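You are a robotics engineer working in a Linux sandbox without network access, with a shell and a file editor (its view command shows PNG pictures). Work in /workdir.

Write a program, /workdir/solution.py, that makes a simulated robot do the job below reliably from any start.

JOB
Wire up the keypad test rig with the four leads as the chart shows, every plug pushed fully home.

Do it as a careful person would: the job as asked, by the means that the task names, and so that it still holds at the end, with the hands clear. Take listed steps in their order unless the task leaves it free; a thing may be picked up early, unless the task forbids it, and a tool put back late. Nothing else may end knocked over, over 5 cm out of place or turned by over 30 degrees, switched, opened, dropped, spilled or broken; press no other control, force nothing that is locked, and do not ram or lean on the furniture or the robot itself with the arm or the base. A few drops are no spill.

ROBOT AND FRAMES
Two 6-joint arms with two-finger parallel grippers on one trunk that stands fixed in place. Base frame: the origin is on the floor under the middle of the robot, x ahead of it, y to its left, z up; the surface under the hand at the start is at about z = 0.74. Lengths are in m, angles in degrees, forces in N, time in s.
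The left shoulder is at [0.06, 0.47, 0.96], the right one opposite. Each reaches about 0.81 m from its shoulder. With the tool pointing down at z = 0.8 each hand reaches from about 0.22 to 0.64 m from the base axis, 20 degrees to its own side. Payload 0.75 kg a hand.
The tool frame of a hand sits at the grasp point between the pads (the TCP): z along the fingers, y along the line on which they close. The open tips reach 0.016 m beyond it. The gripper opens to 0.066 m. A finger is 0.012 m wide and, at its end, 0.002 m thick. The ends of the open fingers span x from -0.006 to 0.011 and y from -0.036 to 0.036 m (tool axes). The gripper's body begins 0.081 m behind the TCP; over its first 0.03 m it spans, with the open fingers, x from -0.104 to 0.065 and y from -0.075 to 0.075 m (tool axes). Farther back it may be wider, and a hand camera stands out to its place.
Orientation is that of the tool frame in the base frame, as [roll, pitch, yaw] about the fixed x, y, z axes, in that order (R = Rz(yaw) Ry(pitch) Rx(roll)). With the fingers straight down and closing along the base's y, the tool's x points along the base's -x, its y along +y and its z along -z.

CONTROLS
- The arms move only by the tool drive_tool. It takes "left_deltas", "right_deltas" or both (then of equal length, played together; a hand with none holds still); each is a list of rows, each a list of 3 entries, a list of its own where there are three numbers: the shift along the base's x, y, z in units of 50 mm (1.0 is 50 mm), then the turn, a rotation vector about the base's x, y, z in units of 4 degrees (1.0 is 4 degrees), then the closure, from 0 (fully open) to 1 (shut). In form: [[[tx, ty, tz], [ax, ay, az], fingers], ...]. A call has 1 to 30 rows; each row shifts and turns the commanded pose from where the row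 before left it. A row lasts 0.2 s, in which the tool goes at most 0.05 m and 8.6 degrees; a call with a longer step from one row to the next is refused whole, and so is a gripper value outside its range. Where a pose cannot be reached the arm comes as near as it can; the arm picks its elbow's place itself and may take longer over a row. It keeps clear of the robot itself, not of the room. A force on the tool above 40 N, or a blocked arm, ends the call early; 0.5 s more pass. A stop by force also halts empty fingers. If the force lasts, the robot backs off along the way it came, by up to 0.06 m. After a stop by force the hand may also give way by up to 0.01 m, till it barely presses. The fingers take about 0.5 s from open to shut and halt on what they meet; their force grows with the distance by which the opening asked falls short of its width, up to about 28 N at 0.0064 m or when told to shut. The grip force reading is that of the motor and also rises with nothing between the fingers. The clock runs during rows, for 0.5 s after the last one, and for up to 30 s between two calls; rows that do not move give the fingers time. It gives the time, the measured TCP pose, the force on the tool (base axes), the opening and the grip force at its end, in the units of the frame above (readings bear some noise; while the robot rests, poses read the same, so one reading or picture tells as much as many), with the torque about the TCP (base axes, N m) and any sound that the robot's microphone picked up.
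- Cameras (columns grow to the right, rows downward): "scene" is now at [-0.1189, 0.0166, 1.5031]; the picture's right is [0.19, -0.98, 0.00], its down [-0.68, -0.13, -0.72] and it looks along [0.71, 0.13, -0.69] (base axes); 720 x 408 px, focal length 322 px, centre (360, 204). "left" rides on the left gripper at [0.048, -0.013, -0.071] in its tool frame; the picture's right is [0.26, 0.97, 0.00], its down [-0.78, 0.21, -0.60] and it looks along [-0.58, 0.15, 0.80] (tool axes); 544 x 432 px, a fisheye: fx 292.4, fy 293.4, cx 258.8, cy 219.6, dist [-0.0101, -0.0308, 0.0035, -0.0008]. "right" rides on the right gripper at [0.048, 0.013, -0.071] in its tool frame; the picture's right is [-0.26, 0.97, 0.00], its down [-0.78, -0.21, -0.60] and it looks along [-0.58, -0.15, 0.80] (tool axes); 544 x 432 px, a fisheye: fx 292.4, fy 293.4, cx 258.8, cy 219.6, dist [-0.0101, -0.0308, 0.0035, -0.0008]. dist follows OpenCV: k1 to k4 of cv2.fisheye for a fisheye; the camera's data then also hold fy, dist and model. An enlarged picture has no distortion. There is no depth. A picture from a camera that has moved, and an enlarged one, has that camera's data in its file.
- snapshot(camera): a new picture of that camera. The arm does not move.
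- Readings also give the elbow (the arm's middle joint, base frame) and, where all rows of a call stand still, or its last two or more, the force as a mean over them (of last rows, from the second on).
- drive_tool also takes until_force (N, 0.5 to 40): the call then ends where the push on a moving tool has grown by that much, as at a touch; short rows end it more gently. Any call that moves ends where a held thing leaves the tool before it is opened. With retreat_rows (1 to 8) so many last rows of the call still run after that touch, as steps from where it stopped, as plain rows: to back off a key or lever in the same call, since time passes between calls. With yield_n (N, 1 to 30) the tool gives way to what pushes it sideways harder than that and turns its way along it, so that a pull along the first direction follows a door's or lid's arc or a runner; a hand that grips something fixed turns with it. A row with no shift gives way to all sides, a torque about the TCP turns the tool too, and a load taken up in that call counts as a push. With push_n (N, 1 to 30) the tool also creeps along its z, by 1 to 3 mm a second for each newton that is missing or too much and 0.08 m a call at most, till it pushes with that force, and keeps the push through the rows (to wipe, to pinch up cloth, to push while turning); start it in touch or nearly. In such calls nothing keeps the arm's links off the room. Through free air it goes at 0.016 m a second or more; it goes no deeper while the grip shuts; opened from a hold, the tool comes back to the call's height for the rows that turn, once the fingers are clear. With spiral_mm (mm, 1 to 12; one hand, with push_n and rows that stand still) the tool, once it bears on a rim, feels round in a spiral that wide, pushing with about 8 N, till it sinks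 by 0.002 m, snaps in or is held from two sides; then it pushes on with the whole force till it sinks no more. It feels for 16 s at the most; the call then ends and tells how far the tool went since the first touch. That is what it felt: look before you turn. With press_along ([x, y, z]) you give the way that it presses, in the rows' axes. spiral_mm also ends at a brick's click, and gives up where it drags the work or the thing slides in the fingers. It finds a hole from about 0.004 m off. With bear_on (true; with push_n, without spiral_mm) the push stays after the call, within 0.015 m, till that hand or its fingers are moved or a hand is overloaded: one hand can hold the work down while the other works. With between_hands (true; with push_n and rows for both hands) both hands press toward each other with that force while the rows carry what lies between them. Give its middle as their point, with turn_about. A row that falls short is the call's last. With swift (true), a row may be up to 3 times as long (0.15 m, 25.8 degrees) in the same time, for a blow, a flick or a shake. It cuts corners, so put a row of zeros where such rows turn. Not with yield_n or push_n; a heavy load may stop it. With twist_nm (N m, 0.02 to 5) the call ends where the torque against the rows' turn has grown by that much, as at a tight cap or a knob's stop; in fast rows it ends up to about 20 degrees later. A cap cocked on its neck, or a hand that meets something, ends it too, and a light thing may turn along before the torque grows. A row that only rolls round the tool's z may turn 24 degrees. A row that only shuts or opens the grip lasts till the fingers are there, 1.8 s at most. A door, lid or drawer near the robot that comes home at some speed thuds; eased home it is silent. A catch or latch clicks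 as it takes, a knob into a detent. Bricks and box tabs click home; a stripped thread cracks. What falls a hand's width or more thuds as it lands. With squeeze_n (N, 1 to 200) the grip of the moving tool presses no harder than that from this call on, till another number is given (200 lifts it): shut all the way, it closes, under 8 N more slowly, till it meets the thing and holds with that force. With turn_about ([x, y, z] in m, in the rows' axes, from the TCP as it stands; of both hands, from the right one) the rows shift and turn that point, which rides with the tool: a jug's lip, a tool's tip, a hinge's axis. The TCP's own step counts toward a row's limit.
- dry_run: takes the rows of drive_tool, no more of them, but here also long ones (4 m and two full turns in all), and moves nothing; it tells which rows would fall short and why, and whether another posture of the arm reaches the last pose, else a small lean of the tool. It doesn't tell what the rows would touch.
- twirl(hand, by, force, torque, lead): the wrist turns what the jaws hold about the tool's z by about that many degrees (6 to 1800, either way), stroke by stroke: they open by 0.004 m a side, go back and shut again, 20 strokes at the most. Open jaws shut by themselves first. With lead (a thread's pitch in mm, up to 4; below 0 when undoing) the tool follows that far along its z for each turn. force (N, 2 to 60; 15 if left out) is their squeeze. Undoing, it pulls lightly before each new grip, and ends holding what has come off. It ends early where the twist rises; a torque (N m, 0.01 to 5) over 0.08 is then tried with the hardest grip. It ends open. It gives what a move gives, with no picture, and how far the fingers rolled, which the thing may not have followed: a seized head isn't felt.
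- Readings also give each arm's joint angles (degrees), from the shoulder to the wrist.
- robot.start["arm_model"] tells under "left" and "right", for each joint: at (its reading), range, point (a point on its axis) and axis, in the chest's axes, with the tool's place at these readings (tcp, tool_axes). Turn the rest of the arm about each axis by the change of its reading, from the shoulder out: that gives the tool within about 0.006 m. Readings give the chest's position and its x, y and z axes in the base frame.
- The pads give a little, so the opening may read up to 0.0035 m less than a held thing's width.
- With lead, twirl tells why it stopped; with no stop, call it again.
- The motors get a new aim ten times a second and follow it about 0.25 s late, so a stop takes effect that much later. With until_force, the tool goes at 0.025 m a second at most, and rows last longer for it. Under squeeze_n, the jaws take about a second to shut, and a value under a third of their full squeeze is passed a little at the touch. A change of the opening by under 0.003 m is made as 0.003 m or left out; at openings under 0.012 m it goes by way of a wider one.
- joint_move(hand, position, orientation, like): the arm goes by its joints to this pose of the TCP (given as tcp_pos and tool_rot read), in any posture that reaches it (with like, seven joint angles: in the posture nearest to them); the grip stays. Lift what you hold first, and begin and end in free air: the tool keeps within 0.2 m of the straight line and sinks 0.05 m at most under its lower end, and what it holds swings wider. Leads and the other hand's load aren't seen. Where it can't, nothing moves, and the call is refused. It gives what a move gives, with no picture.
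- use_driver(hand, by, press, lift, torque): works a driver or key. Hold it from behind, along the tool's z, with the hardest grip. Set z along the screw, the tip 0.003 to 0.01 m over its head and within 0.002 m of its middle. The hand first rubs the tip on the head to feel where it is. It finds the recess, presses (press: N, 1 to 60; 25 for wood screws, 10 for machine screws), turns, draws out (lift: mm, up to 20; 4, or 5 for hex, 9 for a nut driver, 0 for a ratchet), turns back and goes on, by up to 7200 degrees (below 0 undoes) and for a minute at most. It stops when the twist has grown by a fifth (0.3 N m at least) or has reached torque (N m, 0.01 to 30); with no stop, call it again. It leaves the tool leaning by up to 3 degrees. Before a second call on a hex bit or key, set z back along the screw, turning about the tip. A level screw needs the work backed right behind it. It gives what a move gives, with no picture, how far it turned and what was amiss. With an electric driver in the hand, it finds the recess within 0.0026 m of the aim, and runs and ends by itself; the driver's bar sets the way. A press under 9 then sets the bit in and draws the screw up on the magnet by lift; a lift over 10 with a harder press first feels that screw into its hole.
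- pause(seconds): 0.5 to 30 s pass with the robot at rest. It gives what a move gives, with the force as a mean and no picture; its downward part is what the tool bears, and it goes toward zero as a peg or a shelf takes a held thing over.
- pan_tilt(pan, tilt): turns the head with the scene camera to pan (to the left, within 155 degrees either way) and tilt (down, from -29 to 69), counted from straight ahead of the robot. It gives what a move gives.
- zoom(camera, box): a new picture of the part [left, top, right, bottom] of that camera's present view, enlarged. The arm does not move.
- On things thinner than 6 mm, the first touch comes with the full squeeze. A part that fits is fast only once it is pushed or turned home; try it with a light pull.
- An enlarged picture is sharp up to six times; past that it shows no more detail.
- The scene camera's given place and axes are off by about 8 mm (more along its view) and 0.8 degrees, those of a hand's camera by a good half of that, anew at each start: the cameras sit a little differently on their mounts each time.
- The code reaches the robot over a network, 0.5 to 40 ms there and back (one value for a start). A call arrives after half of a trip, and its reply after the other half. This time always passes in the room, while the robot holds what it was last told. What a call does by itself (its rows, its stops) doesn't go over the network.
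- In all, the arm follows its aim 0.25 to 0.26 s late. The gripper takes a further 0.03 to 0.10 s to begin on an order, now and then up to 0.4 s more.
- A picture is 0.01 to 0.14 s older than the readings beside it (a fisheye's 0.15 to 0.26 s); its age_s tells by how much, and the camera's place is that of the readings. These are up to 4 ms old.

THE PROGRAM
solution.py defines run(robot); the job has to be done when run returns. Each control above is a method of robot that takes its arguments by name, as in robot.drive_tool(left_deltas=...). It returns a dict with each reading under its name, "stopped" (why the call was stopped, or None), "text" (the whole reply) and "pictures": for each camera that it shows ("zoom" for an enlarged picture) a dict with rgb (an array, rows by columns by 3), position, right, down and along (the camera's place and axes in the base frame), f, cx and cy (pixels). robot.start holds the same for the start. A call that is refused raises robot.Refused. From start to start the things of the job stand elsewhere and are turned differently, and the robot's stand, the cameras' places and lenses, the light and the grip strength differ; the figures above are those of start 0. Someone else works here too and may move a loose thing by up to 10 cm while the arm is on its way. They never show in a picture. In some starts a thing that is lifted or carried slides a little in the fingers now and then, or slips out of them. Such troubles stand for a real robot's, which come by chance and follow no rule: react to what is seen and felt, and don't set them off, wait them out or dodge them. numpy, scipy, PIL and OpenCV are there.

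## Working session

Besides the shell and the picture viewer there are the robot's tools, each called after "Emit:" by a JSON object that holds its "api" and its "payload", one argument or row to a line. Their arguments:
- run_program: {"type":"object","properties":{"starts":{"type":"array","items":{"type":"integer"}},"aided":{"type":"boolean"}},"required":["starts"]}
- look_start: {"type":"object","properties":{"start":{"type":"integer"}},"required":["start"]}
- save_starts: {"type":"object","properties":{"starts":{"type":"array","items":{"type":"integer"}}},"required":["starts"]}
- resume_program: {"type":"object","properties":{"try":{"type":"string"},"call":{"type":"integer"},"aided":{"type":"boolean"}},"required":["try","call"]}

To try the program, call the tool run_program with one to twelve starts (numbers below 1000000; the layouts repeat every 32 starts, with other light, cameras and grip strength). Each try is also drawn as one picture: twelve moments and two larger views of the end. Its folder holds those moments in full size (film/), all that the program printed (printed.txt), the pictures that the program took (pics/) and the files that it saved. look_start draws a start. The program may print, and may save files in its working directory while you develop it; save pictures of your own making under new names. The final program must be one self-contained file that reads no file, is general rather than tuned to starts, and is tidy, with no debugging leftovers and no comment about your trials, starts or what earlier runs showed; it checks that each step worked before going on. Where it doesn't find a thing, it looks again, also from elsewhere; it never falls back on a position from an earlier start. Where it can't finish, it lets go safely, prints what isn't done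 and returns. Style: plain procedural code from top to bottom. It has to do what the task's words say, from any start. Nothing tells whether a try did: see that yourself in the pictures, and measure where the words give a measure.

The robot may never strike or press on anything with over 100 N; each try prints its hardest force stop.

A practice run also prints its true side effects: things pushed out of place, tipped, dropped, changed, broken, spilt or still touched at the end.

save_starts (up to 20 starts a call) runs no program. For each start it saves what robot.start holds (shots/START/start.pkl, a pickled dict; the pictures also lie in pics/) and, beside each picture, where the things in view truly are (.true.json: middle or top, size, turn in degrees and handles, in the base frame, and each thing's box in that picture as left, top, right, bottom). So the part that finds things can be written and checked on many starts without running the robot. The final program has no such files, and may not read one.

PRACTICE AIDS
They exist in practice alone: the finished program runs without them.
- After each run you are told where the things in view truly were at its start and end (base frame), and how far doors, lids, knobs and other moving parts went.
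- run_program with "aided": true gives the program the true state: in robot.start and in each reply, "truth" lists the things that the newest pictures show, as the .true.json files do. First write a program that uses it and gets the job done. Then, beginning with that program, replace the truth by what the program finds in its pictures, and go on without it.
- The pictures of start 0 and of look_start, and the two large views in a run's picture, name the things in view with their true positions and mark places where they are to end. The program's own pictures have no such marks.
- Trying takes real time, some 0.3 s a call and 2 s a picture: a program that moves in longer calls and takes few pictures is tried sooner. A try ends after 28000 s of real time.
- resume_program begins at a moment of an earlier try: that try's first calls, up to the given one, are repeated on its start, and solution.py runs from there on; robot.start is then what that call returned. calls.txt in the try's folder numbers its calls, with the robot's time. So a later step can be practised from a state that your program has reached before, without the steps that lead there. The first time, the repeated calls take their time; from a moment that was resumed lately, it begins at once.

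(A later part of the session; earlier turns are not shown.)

Emit:
{"api": "run_program", "payload": {
  "starts": [15,7,1,3,4,6,8,9]
}}

```text
start 15: the program ran to its end; ended at 202 s after 146 calls; force stops 0; side effects: none; picture: runs/044_start15/film.png
truly, at the start (base frame, m): red lead middle [0.491, 0.059, 0.743]; red plug middle [0.503, 0.24, 0.746], turned -7.0 degrees; red plug middle [0.495, -0.123, 0.746], turned -176.0 degrees; yellow lead middle [0.385, 0.192, 0.743]; yellow plug middle [0.37, 0.43, 0.746], turned 3.0 degrees; yellow plug middle [0.399, -0.046, 0.746], turned -177.0 degrees; green lead middle [0.447, 0.074, 0.743]; green plug middle [0.484, 0.31, 0.746], turned -8.0 degrees; green plug middle [0.411, -0.162, 0.746], turned 171.0 degrees; blue lead middle [0.342, 0.228, 0.742]; blue plug middle [0.35, 0.501, 0.746], turned -2.0 degrees; blue plug middle [0.333, -0.046, 0.746], turned 178.0 degrees
truly, at the end (base frame, m): red lead middle [0.405, -0.016, 0.76]; red plug middle [0.51, -0.103, 0.784], turned -93.0 degrees; red plug middle [0.428, 0.143, 0.746], turned -23.0 degrees; yellow lead middle [0.382, 0.192, 0.743]; yellow plug middle [0.37, 0.43, 0.746], turned 4.0 degrees; yellow plug middle [0.399, -0.045, 0.746], turned -173.0 degrees; green lead middle [0.434, 0.079, 0.743]; green plug middle [0.484, 0.312, 0.746], turned -9.0 degrees; green plug middle [0.412, -0.158, 0.746], turned 180.0 degrees; blue lead middle [0.341, 0.228, 0.742]; blue plug middle [0.35, 0.501, 0.746], turned -2.0 degrees; blue plug middle [0.333, -0.045, 0.746], turned 178.0 degrees; top frame middle [0.46, -0.442, 0.761], turned -90.0 degrees; green membrane middle [0.46, -0.53, 0.757], turned -90.0 degrees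; parts rest middle [0.46, -0.53, 0.748], turned -90.0 degrees; blue dome sheet middle [0.46, -0.618, 0.759], turned -90.0 degrees
  30.9  * step red tug -1.21
  67.9  * step red tug -1.82
 103.8  * step red connect 0.85
 159.2  * pushed 5 V True [ 9.93 -1.68 -0.12] 15.57 0
 169.6  * step red tug 5.61

start 7: the program ran to its end; ended at 236 s after 165 calls; force stops 0; side effects: none; picture: runs/044_start7/film.png
truly, at the start (base frame, m): red lead middle [0.426, 0.088, 0.745]; red plug middle [0.406, 0.268, 0.746], turned 14.0 degrees; red plug middle [0.408, -0.09, 0.746], turned 166.0 degrees; yellow lead middle [0.394, 0.12, 0.743]; yellow plug middle [0.435, 0.354, 0.746], turned -5.0 degrees; yellow plug middle [0.365, -0.115, 0.746], turned 179.0 degrees; green lead middle [0.34, 0.111, 0.743]; green plug middle [0.385, 0.346, 0.746], turned -11.0 degrees; green plug middle [0.295, -0.124, 0.746], turned 169.0 degrees; blue lead middle [0.279, 0.27, 0.742]; blue plug middle [0.282, 0.544, 0.746], turned -1.0 degrees; blue plug middle [0.276, -0.003, 0.746], turned 179.0 degrees
truly, at the end (base frame, m): red lead middle [0.389, 0.082, 0.746]; red plug middle [0.367, 0.262, 0.747], turned 3.0 degrees; red plug middle [0.403, -0.098, 0.746], turned -180.0 degrees; yellow lead middle [0.332, 0.02, 0.744]; yellow plug middle [0.39, 0.228, 0.746], turned -46.0 degrees; yellow plug middle [0.385, -0.204, 0.746], turned -158.0 degrees; green lead middle [0.351, 0.208, 0.761]; green plug middle [0.463, 0.287, 0.785], turned -90.0 degrees; green plug middle [0.463, 0.089, 0.785], turned -88.0 degrees; blue lead middle [0.279, 0.27, 0.742]; blue plug middle [0.282, 0.544, 0.746], turned -1.0 degrees; blue plug middle [0.269, -0.004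, 0.746], turned 178.0 degrees; top frame middle [0.41, -0.392, 0.761], turned -90.0 degrees; green membrane middle [0.41, -0.48, 0.757], turned -90.0 degrees; parts rest middle [0.41, -0.48, 0.748], turned -90.0 degrees; wiring chart middle [0.762, 0.147, 0.99], turned -91.0 degrees
  30.6  * step yellow tug -1.23
  70.0  * step green connect 0.46
 121.7  * pushed TRIG True [16.08  0.25 -0.16] 9.10 1
 130.5  * step green tug 5.31
 179.9  * step green connect 2.00
 230.2  * pushed START True [13.33 -0.22 -0.82] 8.39 1

start 1: the program ran to its end; ended at 173 s after 143 calls; force stops 0; side effects: none; picture: runs/044_start1/film.png
truly, at the start (base frame, m): red lead middle [0.481, 0.034, 0.743]; red plug middle [0.464, 0.215, 0.746], turned 5.0 degrees; red plug middle [0.498, -0.147, 0.746], turned -175.0 degrees; yellow lead middle [0.432, 0.084, 0.743]; yellow plug middle [0.402, 0.321, 0.746], turned 7.0 degrees; yellow plug middle [0.463, -0.152, 0.746], turned -173.0 degrees; green lead middle [0.339, 0.101, 0.743]; green plug middle [0.332, 0.34, 0.746], turned 2.0 degrees; green plug middle [0.346, -0.138, 0.746], turned -178.0 degrees; blue lead middle [0.32, 0.206, 0.742]; blue plug middle [0.321, 0.48, 0.746], turned 0.0 degrees; blue plug middle [0.317, -0.067, 0.746], turned 180.0 degrees
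truly, at the end (base frame, m): red lead middle [0.415, -0.05, 0.766]; red plug middle [0.51, -0.103, 0.785], turned -93.0 degrees; red plug middle [0.51, -0.011, 0.784], turned -96.0 degrees; yellow lead middle [0.432, 0.084, 0.743]; yellow plug middle [0.402, 0.321, 0.746], turned 7.0 degrees; yellow plug middle [0.463, -0.152, 0.746], turned -173.0 degrees; green lead middle [0.339, 0.101, 0.743]; green plug middle [0.332, 0.34, 0.746], turned 2.0 degrees; green plug middle [0.346, -0.138, 0.746], turned -178.0 degrees; blue lead middle [0.32, 0.206, 0.742]; blue plug middle [0.321, 0.48, 0.746], turned 0.0 degrees; blue plug middle [0.317, -0.067, 0.746], turned 180.0 degrees; top frame middle [0.46, -0.442, 0.761], turned -90.0 degrees; green membrane middle [0.46, -0.53, 0.757], turned -90.0 degrees; parts rest middle [0.46, -0.53, 0.748], turned -90.0 degrees; blue dome sheet middle [0.46, -0.618, 0.759], turned -90.0 degrees
  32.3  * step red connect 4.39
 108.6  * step red connect 0.00
 162.3  * pushed LAMP True [10.22 -1.68  1.62] 18.75 0

start 3: the program ran to its end; ended at 197 s after 150 calls; force stops 1, the hardest at 40 N; side effects: none; picture: runs/044_start3/film.png
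truly, at the start (base frame, m): red lead middle [0.402, 0.269, 0.743]; red plug middle [0.395, 0.45, 0.746], turned 5.0 degrees; red plug middle [0.414, 0.088, 0.746], turned -170.0 degrees; yellow lead middle [0.422, 0.134, 0.743]; yellow plug middle [0.436, 0.372, 0.746], turned -4.0 degrees; yellow plug middle [0.41, -0.104, 0.746], turned 177.0 degrees; green lead middle [0.375, 0.142, 0.743]; green plug middle [0.372, 0.381, 0.746], turned 1.0 degrees; green plug middle [0.378, -0.097, 0.746], turned -179.0 degrees; blue lead middle [0.262, 0.185, 0.742]; blue plug middle [0.261, 0.459, 0.746], turned 0.0 degrees; blue plug middle [0.263, -0.088, 0.746], turned -180.0 degrees
truly, at the end (base frame, m): red lead middle [0.402, 0.001, 0.775]; red plug middle [0.461, 0.087, 0.785], turned 90.0 degrees; red plug middle [0.461, -0.004, 0.785], turned -90.0 degrees; yellow lead middle [0.337, 0.118, 0.743]; yellow plug middle [0.35, 0.305, 0.747], turned -66.0 degrees; yellow plug middle [0.41, -0.099, 0.746], turned -175.0 degrees; green lead middle [0.371, 0.145, 0.743]; green plug middle [0.372, 0.383, 0.746], turned 0.0 degrees; green plug middle [0.378, -0.095, 0.746], turned -180.0 degrees; blue lead middle [0.262, 0.185, 0.742]; blue plug middle [0.261, 0.459, 0.746], turned 0.0 degrees; blue plug middle [0.263, -0.088, 0.746], turned -180.0 degrees; top frame middle [0.41, -0.342, 0.761], turned -90.0 degrees; green membrane middle [0.41, -0.43, 0.757], turned -90.0 degrees; parts rest middle [0.41, -0.43, 0.748], turned -90.0 degrees; blue dome sheet middle [0.41, -0.518, 0.759], turned -90.0 degrees
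  31.3  * step yellow tug -1.47
  69.5  * step red connect 1.60
 127.5  * pushed LAMP True [13.15  1.1  -0.28] 12.79 0
 137.7  * step red connect 0.47
 186.9  * pushed 5 V True [10.27  0.38  0.16] 11.75 0

start 4: the program ran to its end; ended at 230 s after 177 calls; force stops 0; side effects: none; picture: runs/044_start4/film.png
truly, at the start (base frame, m): red lead middle [0.444, 0.131, 0.744]; red plug middle [0.458, 0.312, 0.746], turned -1.0 degrees; red plug middle [0.419, -0.049, 0.746], turned 171.0 degrees; yellow lead middle [0.388, 0.039, 0.743]; yellow plug middle [0.4, 0.277, 0.746], turned -3.0 degrees; yellow plug middle [0.376, -0.199, 0.746], turned 177.0 degrees; green lead middle [0.351, 0.118, 0.743]; green plug middle [0.363, 0.357, 0.746], turned -3.0 degrees; green plug middle [0.339, -0.12, 0.746], turned 177.0 degrees; blue lead middle [0.423, 0.137, 0.742]; blue plug middle [0.403, 0.409, 0.746], turned 9.0 degrees; blue plug middle [0.477, -0.127, 0.746], turned -166.0 degrees
truly, at the end (base frame, m): red lead middle [0.421, 0.001, 0.769]; red plug middle [0.51, -0.053, 0.785], turned -93.0 degrees; red plug middle [0.511, 0.037, 0.785], turned -90.0 degrees; yellow lead middle [0.388, 0.039, 0.743]; yellow plug middle [0.4, 0.278, 0.746], turned -3.0 degrees; yellow plug middle [0.376, -0.199, 0.746], turned 177.0 degrees; green lead middle [0.347, 0.117, 0.743]; green plug middle [0.362, 0.355, 0.746], turned -2.0 degrees; green plug middle [0.338, -0.122, 0.746], turned -179.0 degrees; blue lead middle [0.433, 0.139, 0.742]; blue plug middle [0.403, 0.41, 0.746], turned 10.0 degrees; blue plug middle [0.477, -0.129, 0.746], turned -163.0 degrees; top frame middle [0.46, -0.392, 0.761], turned -90.0 degrees; green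 membrane middle [0.46, -0.48, 0.757], turned -90.0 degrees; parts rest middle [0.46, -0.48, 0.748], turned -90.0 degrees; wiring chart middle [0.809, 0.15, 0.99], turned -90.0 degrees
  31.6  * step red connect 2.80
  90.0  * pushed 5 V True [ 9.98 -1.58 -0.09] 19.16 0
 101.3  * step red tug 5.58
 136.1  * step red tug 5.15
 174.5  * step red connect 3.65
 223.8  * pushed LAMP True [10.69 -0.43 -0.11] 13.46 0

start 6: the program ran to its end; ended at 166 s after 137 calls; force stops 0; side effects: none; picture: runs/044_start6/film.png
truly, at the start (base frame, m): red lead middle [0.4, 0.056, 0.743]; red plug middle [0.372, 0.235, 0.746], turned 8.0 degrees; red plug middle [0.427, -0.123, 0.746], turned -173.0 degrees; yellow lead middle [0.4, 0.03, 0.744]; yellow plug middle [0.413, 0.259, 0.746], turned 21.0 degrees; yellow plug middle [0.388, -0.198, 0.746], turned -160.0 degrees; green lead middle [0.464, 0.115, 0.743]; green plug middle [0.441, 0.353, 0.746], turned 6.0 degrees; green plug middle [0.487, -0.123, 0.746], turned -174.0 degrees; blue lead middle [0.284, 0.054, 0.742]; blue plug middle [0.277, 0.327, 0.746], turned 1.0 degrees; blue plug middle [0.291, -0.219, 0.746], turned -179.0 degrees; top frame middle [0.46, -0.442, 0.761], turned -90.0 degrees
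truly, at the end (base frame, m): red lead middle [0.415, -0.059, 0.765]; red plug middle [0.51, -0.103, 0.785], turned -93.0 degrees; red plug middle [0.511, -0.013, 0.785], turned -92.0 degrees; yellow lead middle [0.354, 0.04, 0.744]; yellow plug middle [0.408, 0.253, 0.746], turned -34.0 degrees; yellow plug middle [0.387, -0.19, 0.746], turned -169.0 degrees; green lead middle [0.464, 0.115, 0.743]; green plug middle [0.441, 0.353, 0.746], turned 6.0 degrees; green plug middle [0.487, -0.123, 0.746], turned -174.0 degrees; blue lead middle [0.284, 0.054, 0.742]; blue plug middle [0.277, 0.327, 0.746], turned 1.0 degrees; blue plug middle [0.291, -0.219, 0.746], turned -179.0 degrees; top frame middle [0.46, -0.442, 0.761], turned -90.0 degrees; green membrane middle [0.46, -0.53, 0.757], turned -90.0 degrees; parts rest middle [0.46, -0.53, 0.748], turned -90.0 degrees; blue dome sheet middle [0.46, -0.618, 0.759], turned -90.0 degrees
  31.7  * step red connect 0.56
  96.2  * pushed 5 V True [10.59  0.48 -0.15] 22.72 0
 105.9  * step red connect 0.05
 155.4  * pushed LAMP True [11.35 -0.03 -0.81] 12.75 0

start 8: the program ran to its end; ended at 222 s after 198 calls; force stops 0; side effects: none; picture: runs/044_start8/film.png
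truly, at the start (base frame, m): red lead middle [0.461, 0.152, 0.743]; red plug middle [0.49, 0.332, 0.746], turned -9.0 degrees; red plug middle [0.431, -0.027, 0.746], turned 171.0 degrees; yellow lead middle [0.398, 0.157, 0.743]; yellow plug middle [0.417, 0.394, 0.746], turned -4.0 degrees; yellow plug middle [0.356, -0.077, 0.747], turned 162.0 degrees; green lead middle [0.34, 0.229, 0.746]; green plug middle [0.309, 0.462, 0.746], turned -161.0 degrees; green plug middle [0.335, -0.009, 0.746], turned 1.0 degrees; blue lead middle [0.367, 0.069, 0.742]; blue plug middle [0.31, 0.336, 0.746], turned 12.0 degrees; blue plug middle [0.419, -0.2, 0.746], turned -168.0 degrees
truly, at the end (base frame, m): red lead middle [0.416, -0.002, 0.767]; red plug middle [0.51, -0.053, 0.785], turned -93.0 degrees; red plug middle [0.511, 0.037, 0.785], turned -89.0 degrees; yellow lead middle [0.398, 0.157, 0.743]; yellow plug middle [0.417, 0.394, 0.746], turned -3.0 degrees; yellow plug middle [0.356, -0.077, 0.747], turned 162.0 degrees; green lead middle [0.338, 0.229, 0.745]; green plug middle [0.306, 0.461, 0.746], turned -161.0 degrees; green plug middle [0.332, -0.01, 0.746], turned -1.0 degrees; blue lead middle [0.367, 0.068, 0.742]; blue plug middle [0.31, 0.336, 0.746], turned 12.0 degrees; blue plug middle [0.419, -0.2, 0.746], turned -168.0 degrees; top frame middle [0.46, -0.392, 0.761], turned -90.0 degrees; green membrane middle [0.46, -0.48, 0.757], turned -90.0 degrees; parts rest middle [0.46, -0.48, 0.748], turned -90.0 degrees; blue dome sheet middle [0.46, -0.568, 0.759], turned -90.0 degrees
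  31.3  * step red connect 3.98
  82.5  * pushed 5 V False [ 1.84 -2.15  0.81] 9.59 0
 113.4  * pushed 5 V False [ 2.31 -1.97  1.46] 9.22 0
 153.9  * pushed 5 V True [8.65 0.18 3.76] 21.75 0
 163.2  * step red connect 0.00
 211.4  * pushed LAMP True [ 9.1  -1.23 -0.33] 14.50 0

start 9: the program ran to its end; ended at 169 s after 138 calls; force stops 0; side effects: none; picture: runs/044_start9/film.png
truly, at the start (base frame, m): red lead middle [0.427, 0.087, 0.743]; red plug middle [0.405, 0.268, 0.746], turned 7.0 degrees; red plug middle [0.449, -0.093, 0.746], turned -173.0 degrees; yellow lead middle [0.335, -0.015, 0.743]; yellow plug middle [0.334, 0.223, 0.746], turned 0.0 degrees; yellow plug middle [0.335, -0.254, 0.746], turned -180.0 degrees; green lead middle [0.378, 0.141, 0.743]; green plug middle [0.349, 0.378, 0.746], turned 7.0 degrees; green plug middle [0.408, -0.096, 0.746], turned -173.0 degrees; blue lead middle [0.284, 0.14, 0.742]; blue plug middle [0.311, 0.412, 0.746], turned -6.0 degrees; blue plug middle [0.255, -0.132, 0.746], turned 174.0 degrees; top frame middle [0.41, -0.442, 0.761], turned -90.0 degrees
truly, at the end (base frame, m): red lead middle [0.367, -0.045, 0.764]; red plug middle [0.46, -0.103, 0.785], turned -93.0 degrees; red plug middle [0.461, -0.012, 0.785], turned -91.0 degrees; yellow lead middle [0.38, -0.066, 0.743]; yellow plug middle [0.37, 0.154, 0.746], turned 37.0 degrees; yellow plug middle [0.331, -0.293, 0.746], turned -177.0 degrees; green lead middle [0.393, 0.132, 0.743]; green plug middle [0.349, 0.357, 0.746], turned -4.0 degrees; green plug middle [0.413, -0.094, 0.746], turned 162.0 degrees; blue lead middle [0.284, 0.14, 0.742]; blue plug middle [0.311, 0.412, 0.746], turned -6.0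 degrees; blue plug middle [0.255, -0.132, 0.746], turned 174.0 degrees; top frame middle [0.41, -0.442, 0.761], turned -90.0 degrees; green membrane middle [0.41, -0.53, 0.757], turned -90.0 degrees; parts rest middle [0.41, -0.53, 0.748], turned -90.0 degrees; blue dome sheet middle [0.41, -0.618, 0.759], turned -90.0 degrees
  30.8  * step red connect 4.49
  95.4  * pushed 5 V True [10.83  0.62  0.87] 21.11 0
 106.3  * step red connect 3.56
 157.8  * pushed LAMP True [11.5  -0.19 -0.24] 15.28 0
```

```bash
cd /workdir/runs; grep -h "survey\|options red\|\* step" 044_start4/log.txt | cut -c1-200; echo; awk '$1>=815 && $1<=880' 043_start6/log.txt | cut -c1-200; echo;  awk '$1>=333 && $1<=408' 043_start15/log.txt | cut -c1-200
```

```text
  31.6 #007 survey call 27
  31.6    options red [(array([-68.27, 211.71]), 88), (array([-109.35, -178.12]), -99)] 0 [(2.8, 'connect'), (6.6, 'connect')]
  31.6  * step red connect 2.80
 101.3 #015 survey call 84
 101.3    options red [(array([-108.78,  -50.48]), -24)] 0 [(11.0, 'connect'), (5.6, 'tug')]
 101.3  * step red tug 5.58
 136.1 #019 survey call 107
 136.1    options red [(array([-90.5, -34. ]), 31)] 0 [(11.0, 'connect'), (5.1, 'tug')]
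 136.1  * step red tug 5.15
 174.5 #023 survey call 130
 174.5    options red [(array([-113.91,  -63.67]), -52)] 0 [(3.7, 'connect'), (5.6, 'tug')]
 174.5  * step red connect 3.65

 815.6    push [13.51 -0.29 -0.48] 8.38 [-4.5 -5.7  4.5] [ 0.52 25.58  0.65] ['heard: snap']
 815.6  * pushed ROWS True [13.51 -0.29 -0.48] 8.38
 825.5  outs {'TRIG': np.float64(-0.1), 'START': np.float64(0.0), 'C': np.float64(0.1), 'ROWS': np.float64(0.0)}
 825.5 #094 survey call 614
 825.5    options red [(array([-163.34,   45.9 ]), 130), (array([-111.28,  -26.  ]), -59)] 0 [(-2.7, 'tug'), (6.2, 'connect')]
 825.5    options blue [(array([-247.82,  275.49]), 88), (array([-232.67, -293.52]), -79)] 0 [(0.5, 'connect')]
 825.5  * step red tug -2.73 [-126.06    1.47] [-180.   22.    0.] 0.02 [-220.87    1.04]
 834.0 #095   cable 25
 835.4 #096   cable 25
 839.9    touch 14.80 [-125.1     2.24  -29.11] [-9.9 12.4 15.2]
 841.8    touch -0.10 [-125.1     2.24  -29.01] [-6.9  8.7 10.3]
 841.8 #097   cable 25
 841.8    aside -1.21 [-50.15  22.11  -0.07] [-125.1     2.24  -29.01] [-6.9  8.7 10.3]
 845.1    touch 0.00 [-125.7     1.04  -28.71] [-8.2  7.   8.6]
 845.8    preload [-125.7     1.04  -28.71] [-7.   7.4 12.5]
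 847.1    cable gap 0.0109 [-126.      0.64  -28.71] [-6.5  7.1 12.2]
 847.1  * FAILED
 854.5  outs {'TRIG': np.float64(-0.1), 'START': np.float64(0.0), 'C': np.float64(0.2), 'ROWS': np.float64(0.0)}
 854.5 #098 survey call 634
 854.5    options red [(array([-163.01,   45.2 ]), 130), (array([-105.65,  -23.4 ]), -52)] 0 [(-2.7, 'tug'), (6.1, 'connect')]
 854.5    options blue [(array([-247.82,  275.47]), 88), (array([-232.67, -293.54]), -79)] 0 [(0.5, 'connect')]
 854.5  * step red tug -2.72 [-124.69    1.7 ] [-180.   22.    0.] 0.02 [-220.94    0.98]
 862.9 #099   cable 25
 864.3 #100   cable 25
 868.7    touch 14.90 [-123.6     3.94  -28.41] [-11.2  12.2  14.7]
 870.6    touch 0.00 [-123.6     3.84  -28.41] [-7.5  9.1  9.6]
 870.6 #101   cable 25
 870.6    aside -2.36 [-44.52  21.96   0.09] [-123.6     3.84  -28.41] [-7.5  9.1  9.6]
 873.9    touch 0.10 [-123.5     2.64  -28.71] [-9.4  8.6  9. ]
 874.6    preload [-123.5     2.64  -28.71] [-7.3  8.5 11.5]
 876.0    cable gap 0.0109 [-124.4     1.74  -28.41] [-6.7  7.9 12.7]
 876.0  * FAILED

 333.6  outs {'5 V': np.float64(1.2), 'A': np.float64(0.3), 'COLS': np.float64(0.3), 'TRIG': np.float64(-0.2)}
 333.6 #053 survey call 255
 333.6    options red [(array([-102.57,  141.73]), 77)] 0 [(8.2, 'connect')]
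 333.6    options green [(array([-75.3 , 260.85]), 119)] 0 [(3.4, 'connect')]
 333.6    options yellow [(array([-154.84,  376.67]), 90), (array([-125.11, -123.99]), -84)] 6 [(6.5, 'connect'), (11.5, 'connect')]
 333.6  * step green connect 3.36 [-75.3  260.85] [-15.  26. -22.] START None
 344.2 #054 plug green 0.00 0.22
 344.2    off [-22.67  26.22 -21.28] mm [0.   0.13 1.37] deg
 344.2  * FAILED
 353.6  outs {'5 V': np.float64(1.2), 'A': np.float64(0.3), 'COLS': np.float64(0.3), 'TRIG': np.float64(-0.2)}
 353.6 #055 survey call 264
 353.6    options red [(array([-102.59,  141.72]), 77)] 0 [(10.7, 'connect')]
 353.6    options green [(array([-67.61, 260.75]), 111)] 0 [(7.4, 'connect'), (5.9, 'tug')]
 353.6    options yellow [(array([-154.86,  376.65]), 90), (array([-125.12, -123.98]), -84)] 6 [(6.5, 'connect'), (11.5, 'connect')]
 353.6  * step green tug 5.87 [-48.53 206.06] [-160.   22.   12.] 0.03 [-160.17  203.73]
 361.9 #056   cable 25
 363.2 #057   cable 25
 367.6    touch 9.60 [-89.98 191.18 -23.78] [1.  1.4 7.7]
 369.5    touch 0.50 [-89.68 191.08 -24.28] [1.4 1.  7.9]
 369.5 #058   cable 22
 369.5    aside -20.36 [-53.49  22.12  12.06] [-89.68 191.08 -24.28] [1.4 1.  7.9]
 375.4    touch 8.90 [-108.28  183.38  -21.98] [-1.   3.  10.4]
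 377.3    touch 0.20 [-108.08  183.48  -22.18] [-0.6  2.4  9.7]
 377.3 #059   cable 24
 377.3    aside -23.84 [-44.19  23.09  11.99] [-108.08  183.48  -22.18] [-0.6  2.4  9.7]
 383.3    touch 8.30 [-129.28  172.88  -19.78] [-2.6  4.8  9.2]
 385.2    touch 0.40 [-128.78  172.58  -20.18] [-1.4  3.4  8.1]
 385.2 #060   cable 25
 385.2    aside 6.37 [-32.72  23.    12.11] [-128.78  172.58  -20.18] [-1.4  3.4  8.1]
 390.0    touch 10.10 [-129.48  172.08  -20.28] [-0.1  1.6  4.8]
 391.9    touch 2.40 [-129.08  171.78  -22.68] [-1.6  2.5  4.5]
 393.9    touch -0.10 [-128.68  171.58  -22.58] [-0.2  1.8  7.7]
 394.6    preload [-128.58  171.68  -22.98] [-5.6  3.4 13.5]
 395.9    cable gap 0.0000 [-130.38  170.28  -25.18] [-4.3  3.1 10.3]
 399.1    touch 0.10 [-127.68  175.78  -23.98] [-0.1  2.8  8. ]
 399.8    preload [-127.38  175.98  -23.98] [-3.3  4.7 23.6]
 400.6  STOP stopped in row 1 (left hand): the force on the tool passed its limit at 40 N (the readings
 400.6    cable gap 0.0000 [-130.78  170.38  -25.38] [-1.2 -0.4  2. ]
 400.6  * FAILED
 407.2  outs {'5 V': np.float64(1.1), 'A': np.float64(0.3), 'COLS': np.float64(0.3), 'TRIG': np.float64(-0.0)}
 407.2 #061 survey call 303
 407.2    options red [(array([-93.26, 135.44]), 73)] 3 [(3.3, 'connect')]
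 407.2    options green [(array([-116.21,  -65.86]), -93)] 0 [(11.0, 'connect'), (5.3, 'tug')]
 407.2    options yellow [(array([-154.85,  376.79]), 90), (array([-125.08, -123.93]), -84)] 3 [(3.8, 'connect'), (9.0, 'connect')]
 407.2  * step red connect 3.26 [-93.26 135.44] [ 0. 26.  0.] LAMP None
```

```bash
cd /workdir/dev; wc -l p*.py; cat p1_vision.py
```

```text
  221 p1_vision.py
  180 p2_rig.py
   72 p2b_bench.py
  166 p3_motion.py
  129 p4_setup.py
  183 p5_plan.py
   78 p6_plug.py
  142 p7_insert.py
  250 p8_job.py
   17 p9_run.py
 1438 total
import functools
import itertools

import cv2
import numpy as np
from scipy.optimize import least_squares
from scipy.spatial.transform import Rotation
from scipy.stats import theilslopes

TABLE_Z = 0.74
UP = np.array([0.0, 0.0, 1.0])
# Log chroma (red-green, blue-yellow) of each lead against the bench top.
HUES = {"red": (0.78, -0.34), "yellow": (0.11, -0.95), "green": (-0.56, 0.04), "blue": (-0.52, 0.96)}
# Plug frame: origin in the front of the body, x toward the tip, y across, z up.
PLUGS = {
    "red": dict(flat=False, half=(0.006, 0.006), pin=0.010, cable=0.32, sway=(0, 0.4)),
    "green": dict(flat=False, half=(0.006, 0.006), pin=0.014, cable=0.43, sway=(1, 1)),
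    "yellow": dict(flat=True, half=(0.008, 0.0065), pin=0.013, cable=0.43, sway=(1, 1)),
    "blue": dict(flat=True, half=(0.008, 0.0065), pin=0.013, cable=0.5, sway=(1, 1)),
}
BODY, SLEEVE = 0.028, 0.010


def debug(*a, **k): HOOK[0](*a, **k)  # DEV
from dbg import pp, extra  # DEV
HOOK = [lambda *a, **k: None]  # DEV


def turn(vector):
    return Rotation.from_rotvec(vector).as_matrix()


def turn_vector(matrix):
    return Rotation.from_matrix(matrix).as_rotvec()


def frame(rotation, origin):
    pose = np.eye(4)
    pose[:3, :3], pose[:3, 3] = rotation, origin
    return pose


def apply(pose, points):
    return np.asarray(points, float) @ pose[:3, :3].T + pose[:3, 3]


def inverse(pose):
    return frame(pose[:3, :3].T, -pose[:3, :3].T @ pose[:3, 3])


def nudged(pose, step):
    """The pose turned by step[:3] and shifted by step[3:] in its own axes."""
    return pose @ frame(turn(step[:3]), step[3:])


def camera_pose(picture):
    axes = np.column_stack([picture["right"], picture["down"], picture["along"]])
    u, _, vt = np.linalg.svd(axes)
    return frame(u @ vt, picture["position"])


def project(picture, points):
    """Pixels of points that are given in the camera's axes."""
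    points = np.asarray(points, float)
    x, y, z = points[..., 0], points[..., 1], points[..., 2]
    if picture.get("model") == "fisheye":
        side = np.maximum(np.hypot(x, y), 1e-9)
        angle = np.arctan2(side, z)
        scale = angle * np.polyval([*picture["dist"][::-1], 1.0], np.minimum(angle, 1.3) ** 2) / side
    else:
        scale = 1.0 / np.maximum(z, 1e-4)
    return np.stack([picture["cx"] - 0.5 + picture["f"] * x * scale,
                     picture["cy"] - 0.5 + picture.get("fy", picture["f"]) * y * scale], -1)


def sample(image, pixels):
    pixels = np.clip(pixels, -100, 5000).astype(np.float32)
    return cv2.remap(image, pixels[..., 0], pixels[..., 1], cv2.INTER_LINEAR)


def chroma(rgb, bench):
    level = np.log((np.asarray(rgb, np.float32) + 8) / (np.float32(bench) + 8))
    return np.stack([level[..., 0] - level[..., 1], level[..., 2] - (level[..., 0] + level[..., 1]) / 2], -1)


def colour_score(rgb, bench, colour):
    """About 1 on a lead of this colour, 0 or less on everything else."""
    hue = np.float32(HUES[colour])
    seen = chroma(rgb, bench)
    along = seen @ hue / (hue @ hue)
    across = np.abs(seen @ np.float32([hue[1], -hue[0]])) / (hue @ hue)
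    return np.clip(along - 1.5 * np.maximum(across - 0.15 * np.maximum(along, 0) - 0.08, 0), 0, 1)


def pixel_ray(picture, u, v):
    """Direction of a pixel of an undistorted picture, in the camera's axes."""
    ray = np.array([(u + 0.5 - picture["cx"]) / picture["f"], (v + 0.5 - picture["cy"]) / picture["f"], 1.0])
    return ray / np.linalg.norm(ray)


def ring(x, radius, count=32):
    angle = np.arange(count) * 2 * np.pi / count
    return np.stack([np.full(count, x), radius * np.cos(angle), radius * np.sin(angle)], -1)


def plug_shape(colour):
    """Convex parts of a plug: those whose outline counts (body, sleeve) and those that hide it (cable)."""
    half = PLUGS[colour]["half"]
    if PLUGS[colour]["flat"]:
        rounding = 0.0016
        ball = np.array([[x, y, z] for x in range(3) for y in range(3) for z in range(3) if x + y + z], float)
        corner = np.array([BODY / 2, *half]) + rounding * (ball / np.linalg.norm(ball, axis=1, keepdims=True) - 1)
        body = np.vstack([corner * [a, b, c] for a in (-1, 1) for b in (-1, 1) for c in (-1, 1)]) - [BODY / 2, 0, 0]
    else:
        body = np.vstack([ring(0, half[0] - 0.0002), ring(-0.0002, half[0]),
                          ring(0.0005 - BODY, half[0]), ring(-BODY, half[0] - 0.0005)])
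    end = -BODY - SLEEVE
    return [body, np.vstack([ring(-BODY, 0.00385), ring(end, 0.003)])], [np.vstack([ring(end, 0.0024), ring(end - 0.01, 0.004)])]


FINGER = np.array([-0.00295, 0.00707, 0.00168, -0.342, 0.193, 0.095, 0.461])


def finger_slice(gap, side, back):
    front, rear, thick, to_front, to_rear, to_inner, to_outer = FINGER
    return [[x, side * (gap / 2 + y), 0.016 - back] for x in (front + to_front * back, rear + to_rear * back)
            for y in (to_inner * back, thick + to_outer * back)]


def finger_shape(gap):
    """Convex parts of the fingers in the tool frame: their ends, and what lies behind these."""
    return [[np.array(finger_slice(gap, side, a) + finger_slice(gap, side, b)) for side in (-1, 1)]
            for a, b in ((0.0, 0.025), (0.022, 0.068))]


def outline(picture, shape, pose, spacing):
    """Points of a shape that lie on its outline in the picture, and the outward normals there."""
    parts = shape[0] + shape[1]
    pixels = [project(picture, apply(pose, part)).astype(np.float32) for part in parts]
    hulls = [cv2.convexHull(p, returnPoints=False).ravel() for p in pixels]
    points, normals = [], []
    for k in range(len(shape[0])):
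        corners, flat = parts[k][hulls[k]], pixels[k][hulls[k]]
        edges = np.roll(flat, -1, 0) - flat
        lengths = np.linalg.norm(edges, axis=1) + 1e-6
        ends = np.cumsum(lengths)
        for s in np.arange(0, min(ends[-1], 600 * spacing), spacing):
            i = np.searchsorted(ends, s)
            share = 1 - (ends[i] - s) / lengths[i]
            at = tuple(float(v) for v in flat[i] + share * edges[i])
            if all(cv2.pointPolygonTest(pixels[j][hulls[j]], at, True) < -spacing / 2
                   for j in range(len(parts)) if j != k):
                points.append(corners[i] + share * (corners[(i + 1) % len(corners)] - corners[i]))
                normals.append(np.array([edges[i][1], -edges[i][0]]) / lengths[i])
    return np.reshape(points, (-1, 3)), np.reshape(normals, (-1, 2))


def find_edges(rgb, score, pixels, normals, reach):
    """Along each normal, where the score drops; and whether it does so clearly."""
    steps = np.arange(-reach - 4, reach + 5)
    lines = pixels[:, None] + steps[None, :, None] * normals[:, None]
    drop = cv2.filter2D(sample(score, lines), -1, np.float32([[1, 1, 1, 1, 0, -1, -1, -1, -1]]) / 4)
    best = (drop[:, 4:-4] * (1 - 0.3 * np.abs(steps[4:-4]) / reach)).argmax(1) + 4
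    change = np.linalg.norm(np.gradient(sample(rgb, lines), axis=1), axis=2)
    weight = change ** 3 * (np.abs(np.arange(len(steps)) - best[:, None]) <= 3) + 1e-9
    found = pixels + ((weight * steps).sum(1) / weight.sum(1))[:, None] * normals
    inside = (found > 4).all(1) & (found < np.array(rgb.shape[1::-1]) - 5).all(1)
    return found, (drop[np.arange(len(pixels)), best] > 0.25) & inside


def fit_shape(picture, score, shape, guess, sigma, reaches=(0.003, 0.0015, 0.0008, 0.0005)):
    """Pose of a shape in the camera from its outline, and the share of the outline that fits."""
    rgb = cv2.GaussianBlur(picture["rgb"].astype(np.float32), (0, 0), 0.8)
    score = cv2.GaussianBlur(score, (0, 0), 0.8)
    step, share = np.zeros(6), 0.0
    per_metre = picture["f"] / np.linalg.norm(guess[:3, 3])
    for reach in reaches:
        pose = nudged(guess, step)
        points, normals = outline(picture, shape, pose, max(2.0, 0.0005 * per_metre))
        if len(points) < 12:
            return guess, 0.0
        found, clear = find_edges(rgb, score, project(picture, apply(pose, points)), normals,
                                  max(2, int(reach * per_metre)))
        if clear.sum() < 10:
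            return guess, 0.0

        def miss(trial):
            return ((project(picture, apply(nudged(guess, trial), points)) - found) * normals).sum(1)[clear] / per_metre

        soft = max(reach / 4, 0.00012)

        def costs(trial):
            misses = miss(trial) / soft
            return np.r_[np.sign(misses) * np.sqrt(np.log1p(misses ** 2)) * soft / 0.0003, trial / sigma]

        step = least_squares(costs, step, x_scale=[0.05] * 3 + [0.001] * 3).x
        share = (np.abs(miss(step)) < max(0.0004, 1.2 / per_metre)).sum() / len(points)
    return nudged(guess, step), share


def silhouette(picture, parts, pose):
    mask = np.zeros(picture["rgb"].shape[:2], np.uint8)
    for part in parts:
        hull = cv2.convexHull(np.clip(project(picture, apply(pose, part)), -2000, 3000).astype(np.float32))
        cv2.fillConvexPoly(mask, np.round(hull).astype(np.int32), 1)
    return mask


def spot_shape(picture, score, shape, guess):
    """The guess swung about the camera to where the score shows the shape best, and how well it does."""
    filled, hidden = [silhouette(picture, parts, guess)[::2, ::2] for parts in shape]
    if filled.sum() < 20:
        return guess, 0.0
    margin = max(2, int(0.0015 * picture["f"] / np.linalg.norm(guess[:3, 3])))
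    around = cv2.dilate(filled, cv2.getStructuringElement(cv2.MORPH_ELLIPSE, (2 * margin + 1,) * 2)) > (filled | hidden)
    x, y, w, h = cv2.boundingRect(filled | around)
    kernel = (filled / filled.sum() - 0.7 * around / around.sum())[y:y + h, x:x + w].astype(np.float32)
    match = cv2.filter2D(np.clip(score[::2, ::2] / 0.6, 0, 1), -1, kernel, borderType=cv2.BORDER_CONSTANT)
    _, best, _, at = cv2.minMaxLoc(match)
    swing = np.cross(pixel_ray(picture, 2 * (x + w // 2), 2 * (y + h // 2)), pixel_ray(picture, 2 * at[0], 2 * at[1]))
    return frame(guess[:3, :3], turn(swing) @ guess[:3, 3]), best
```

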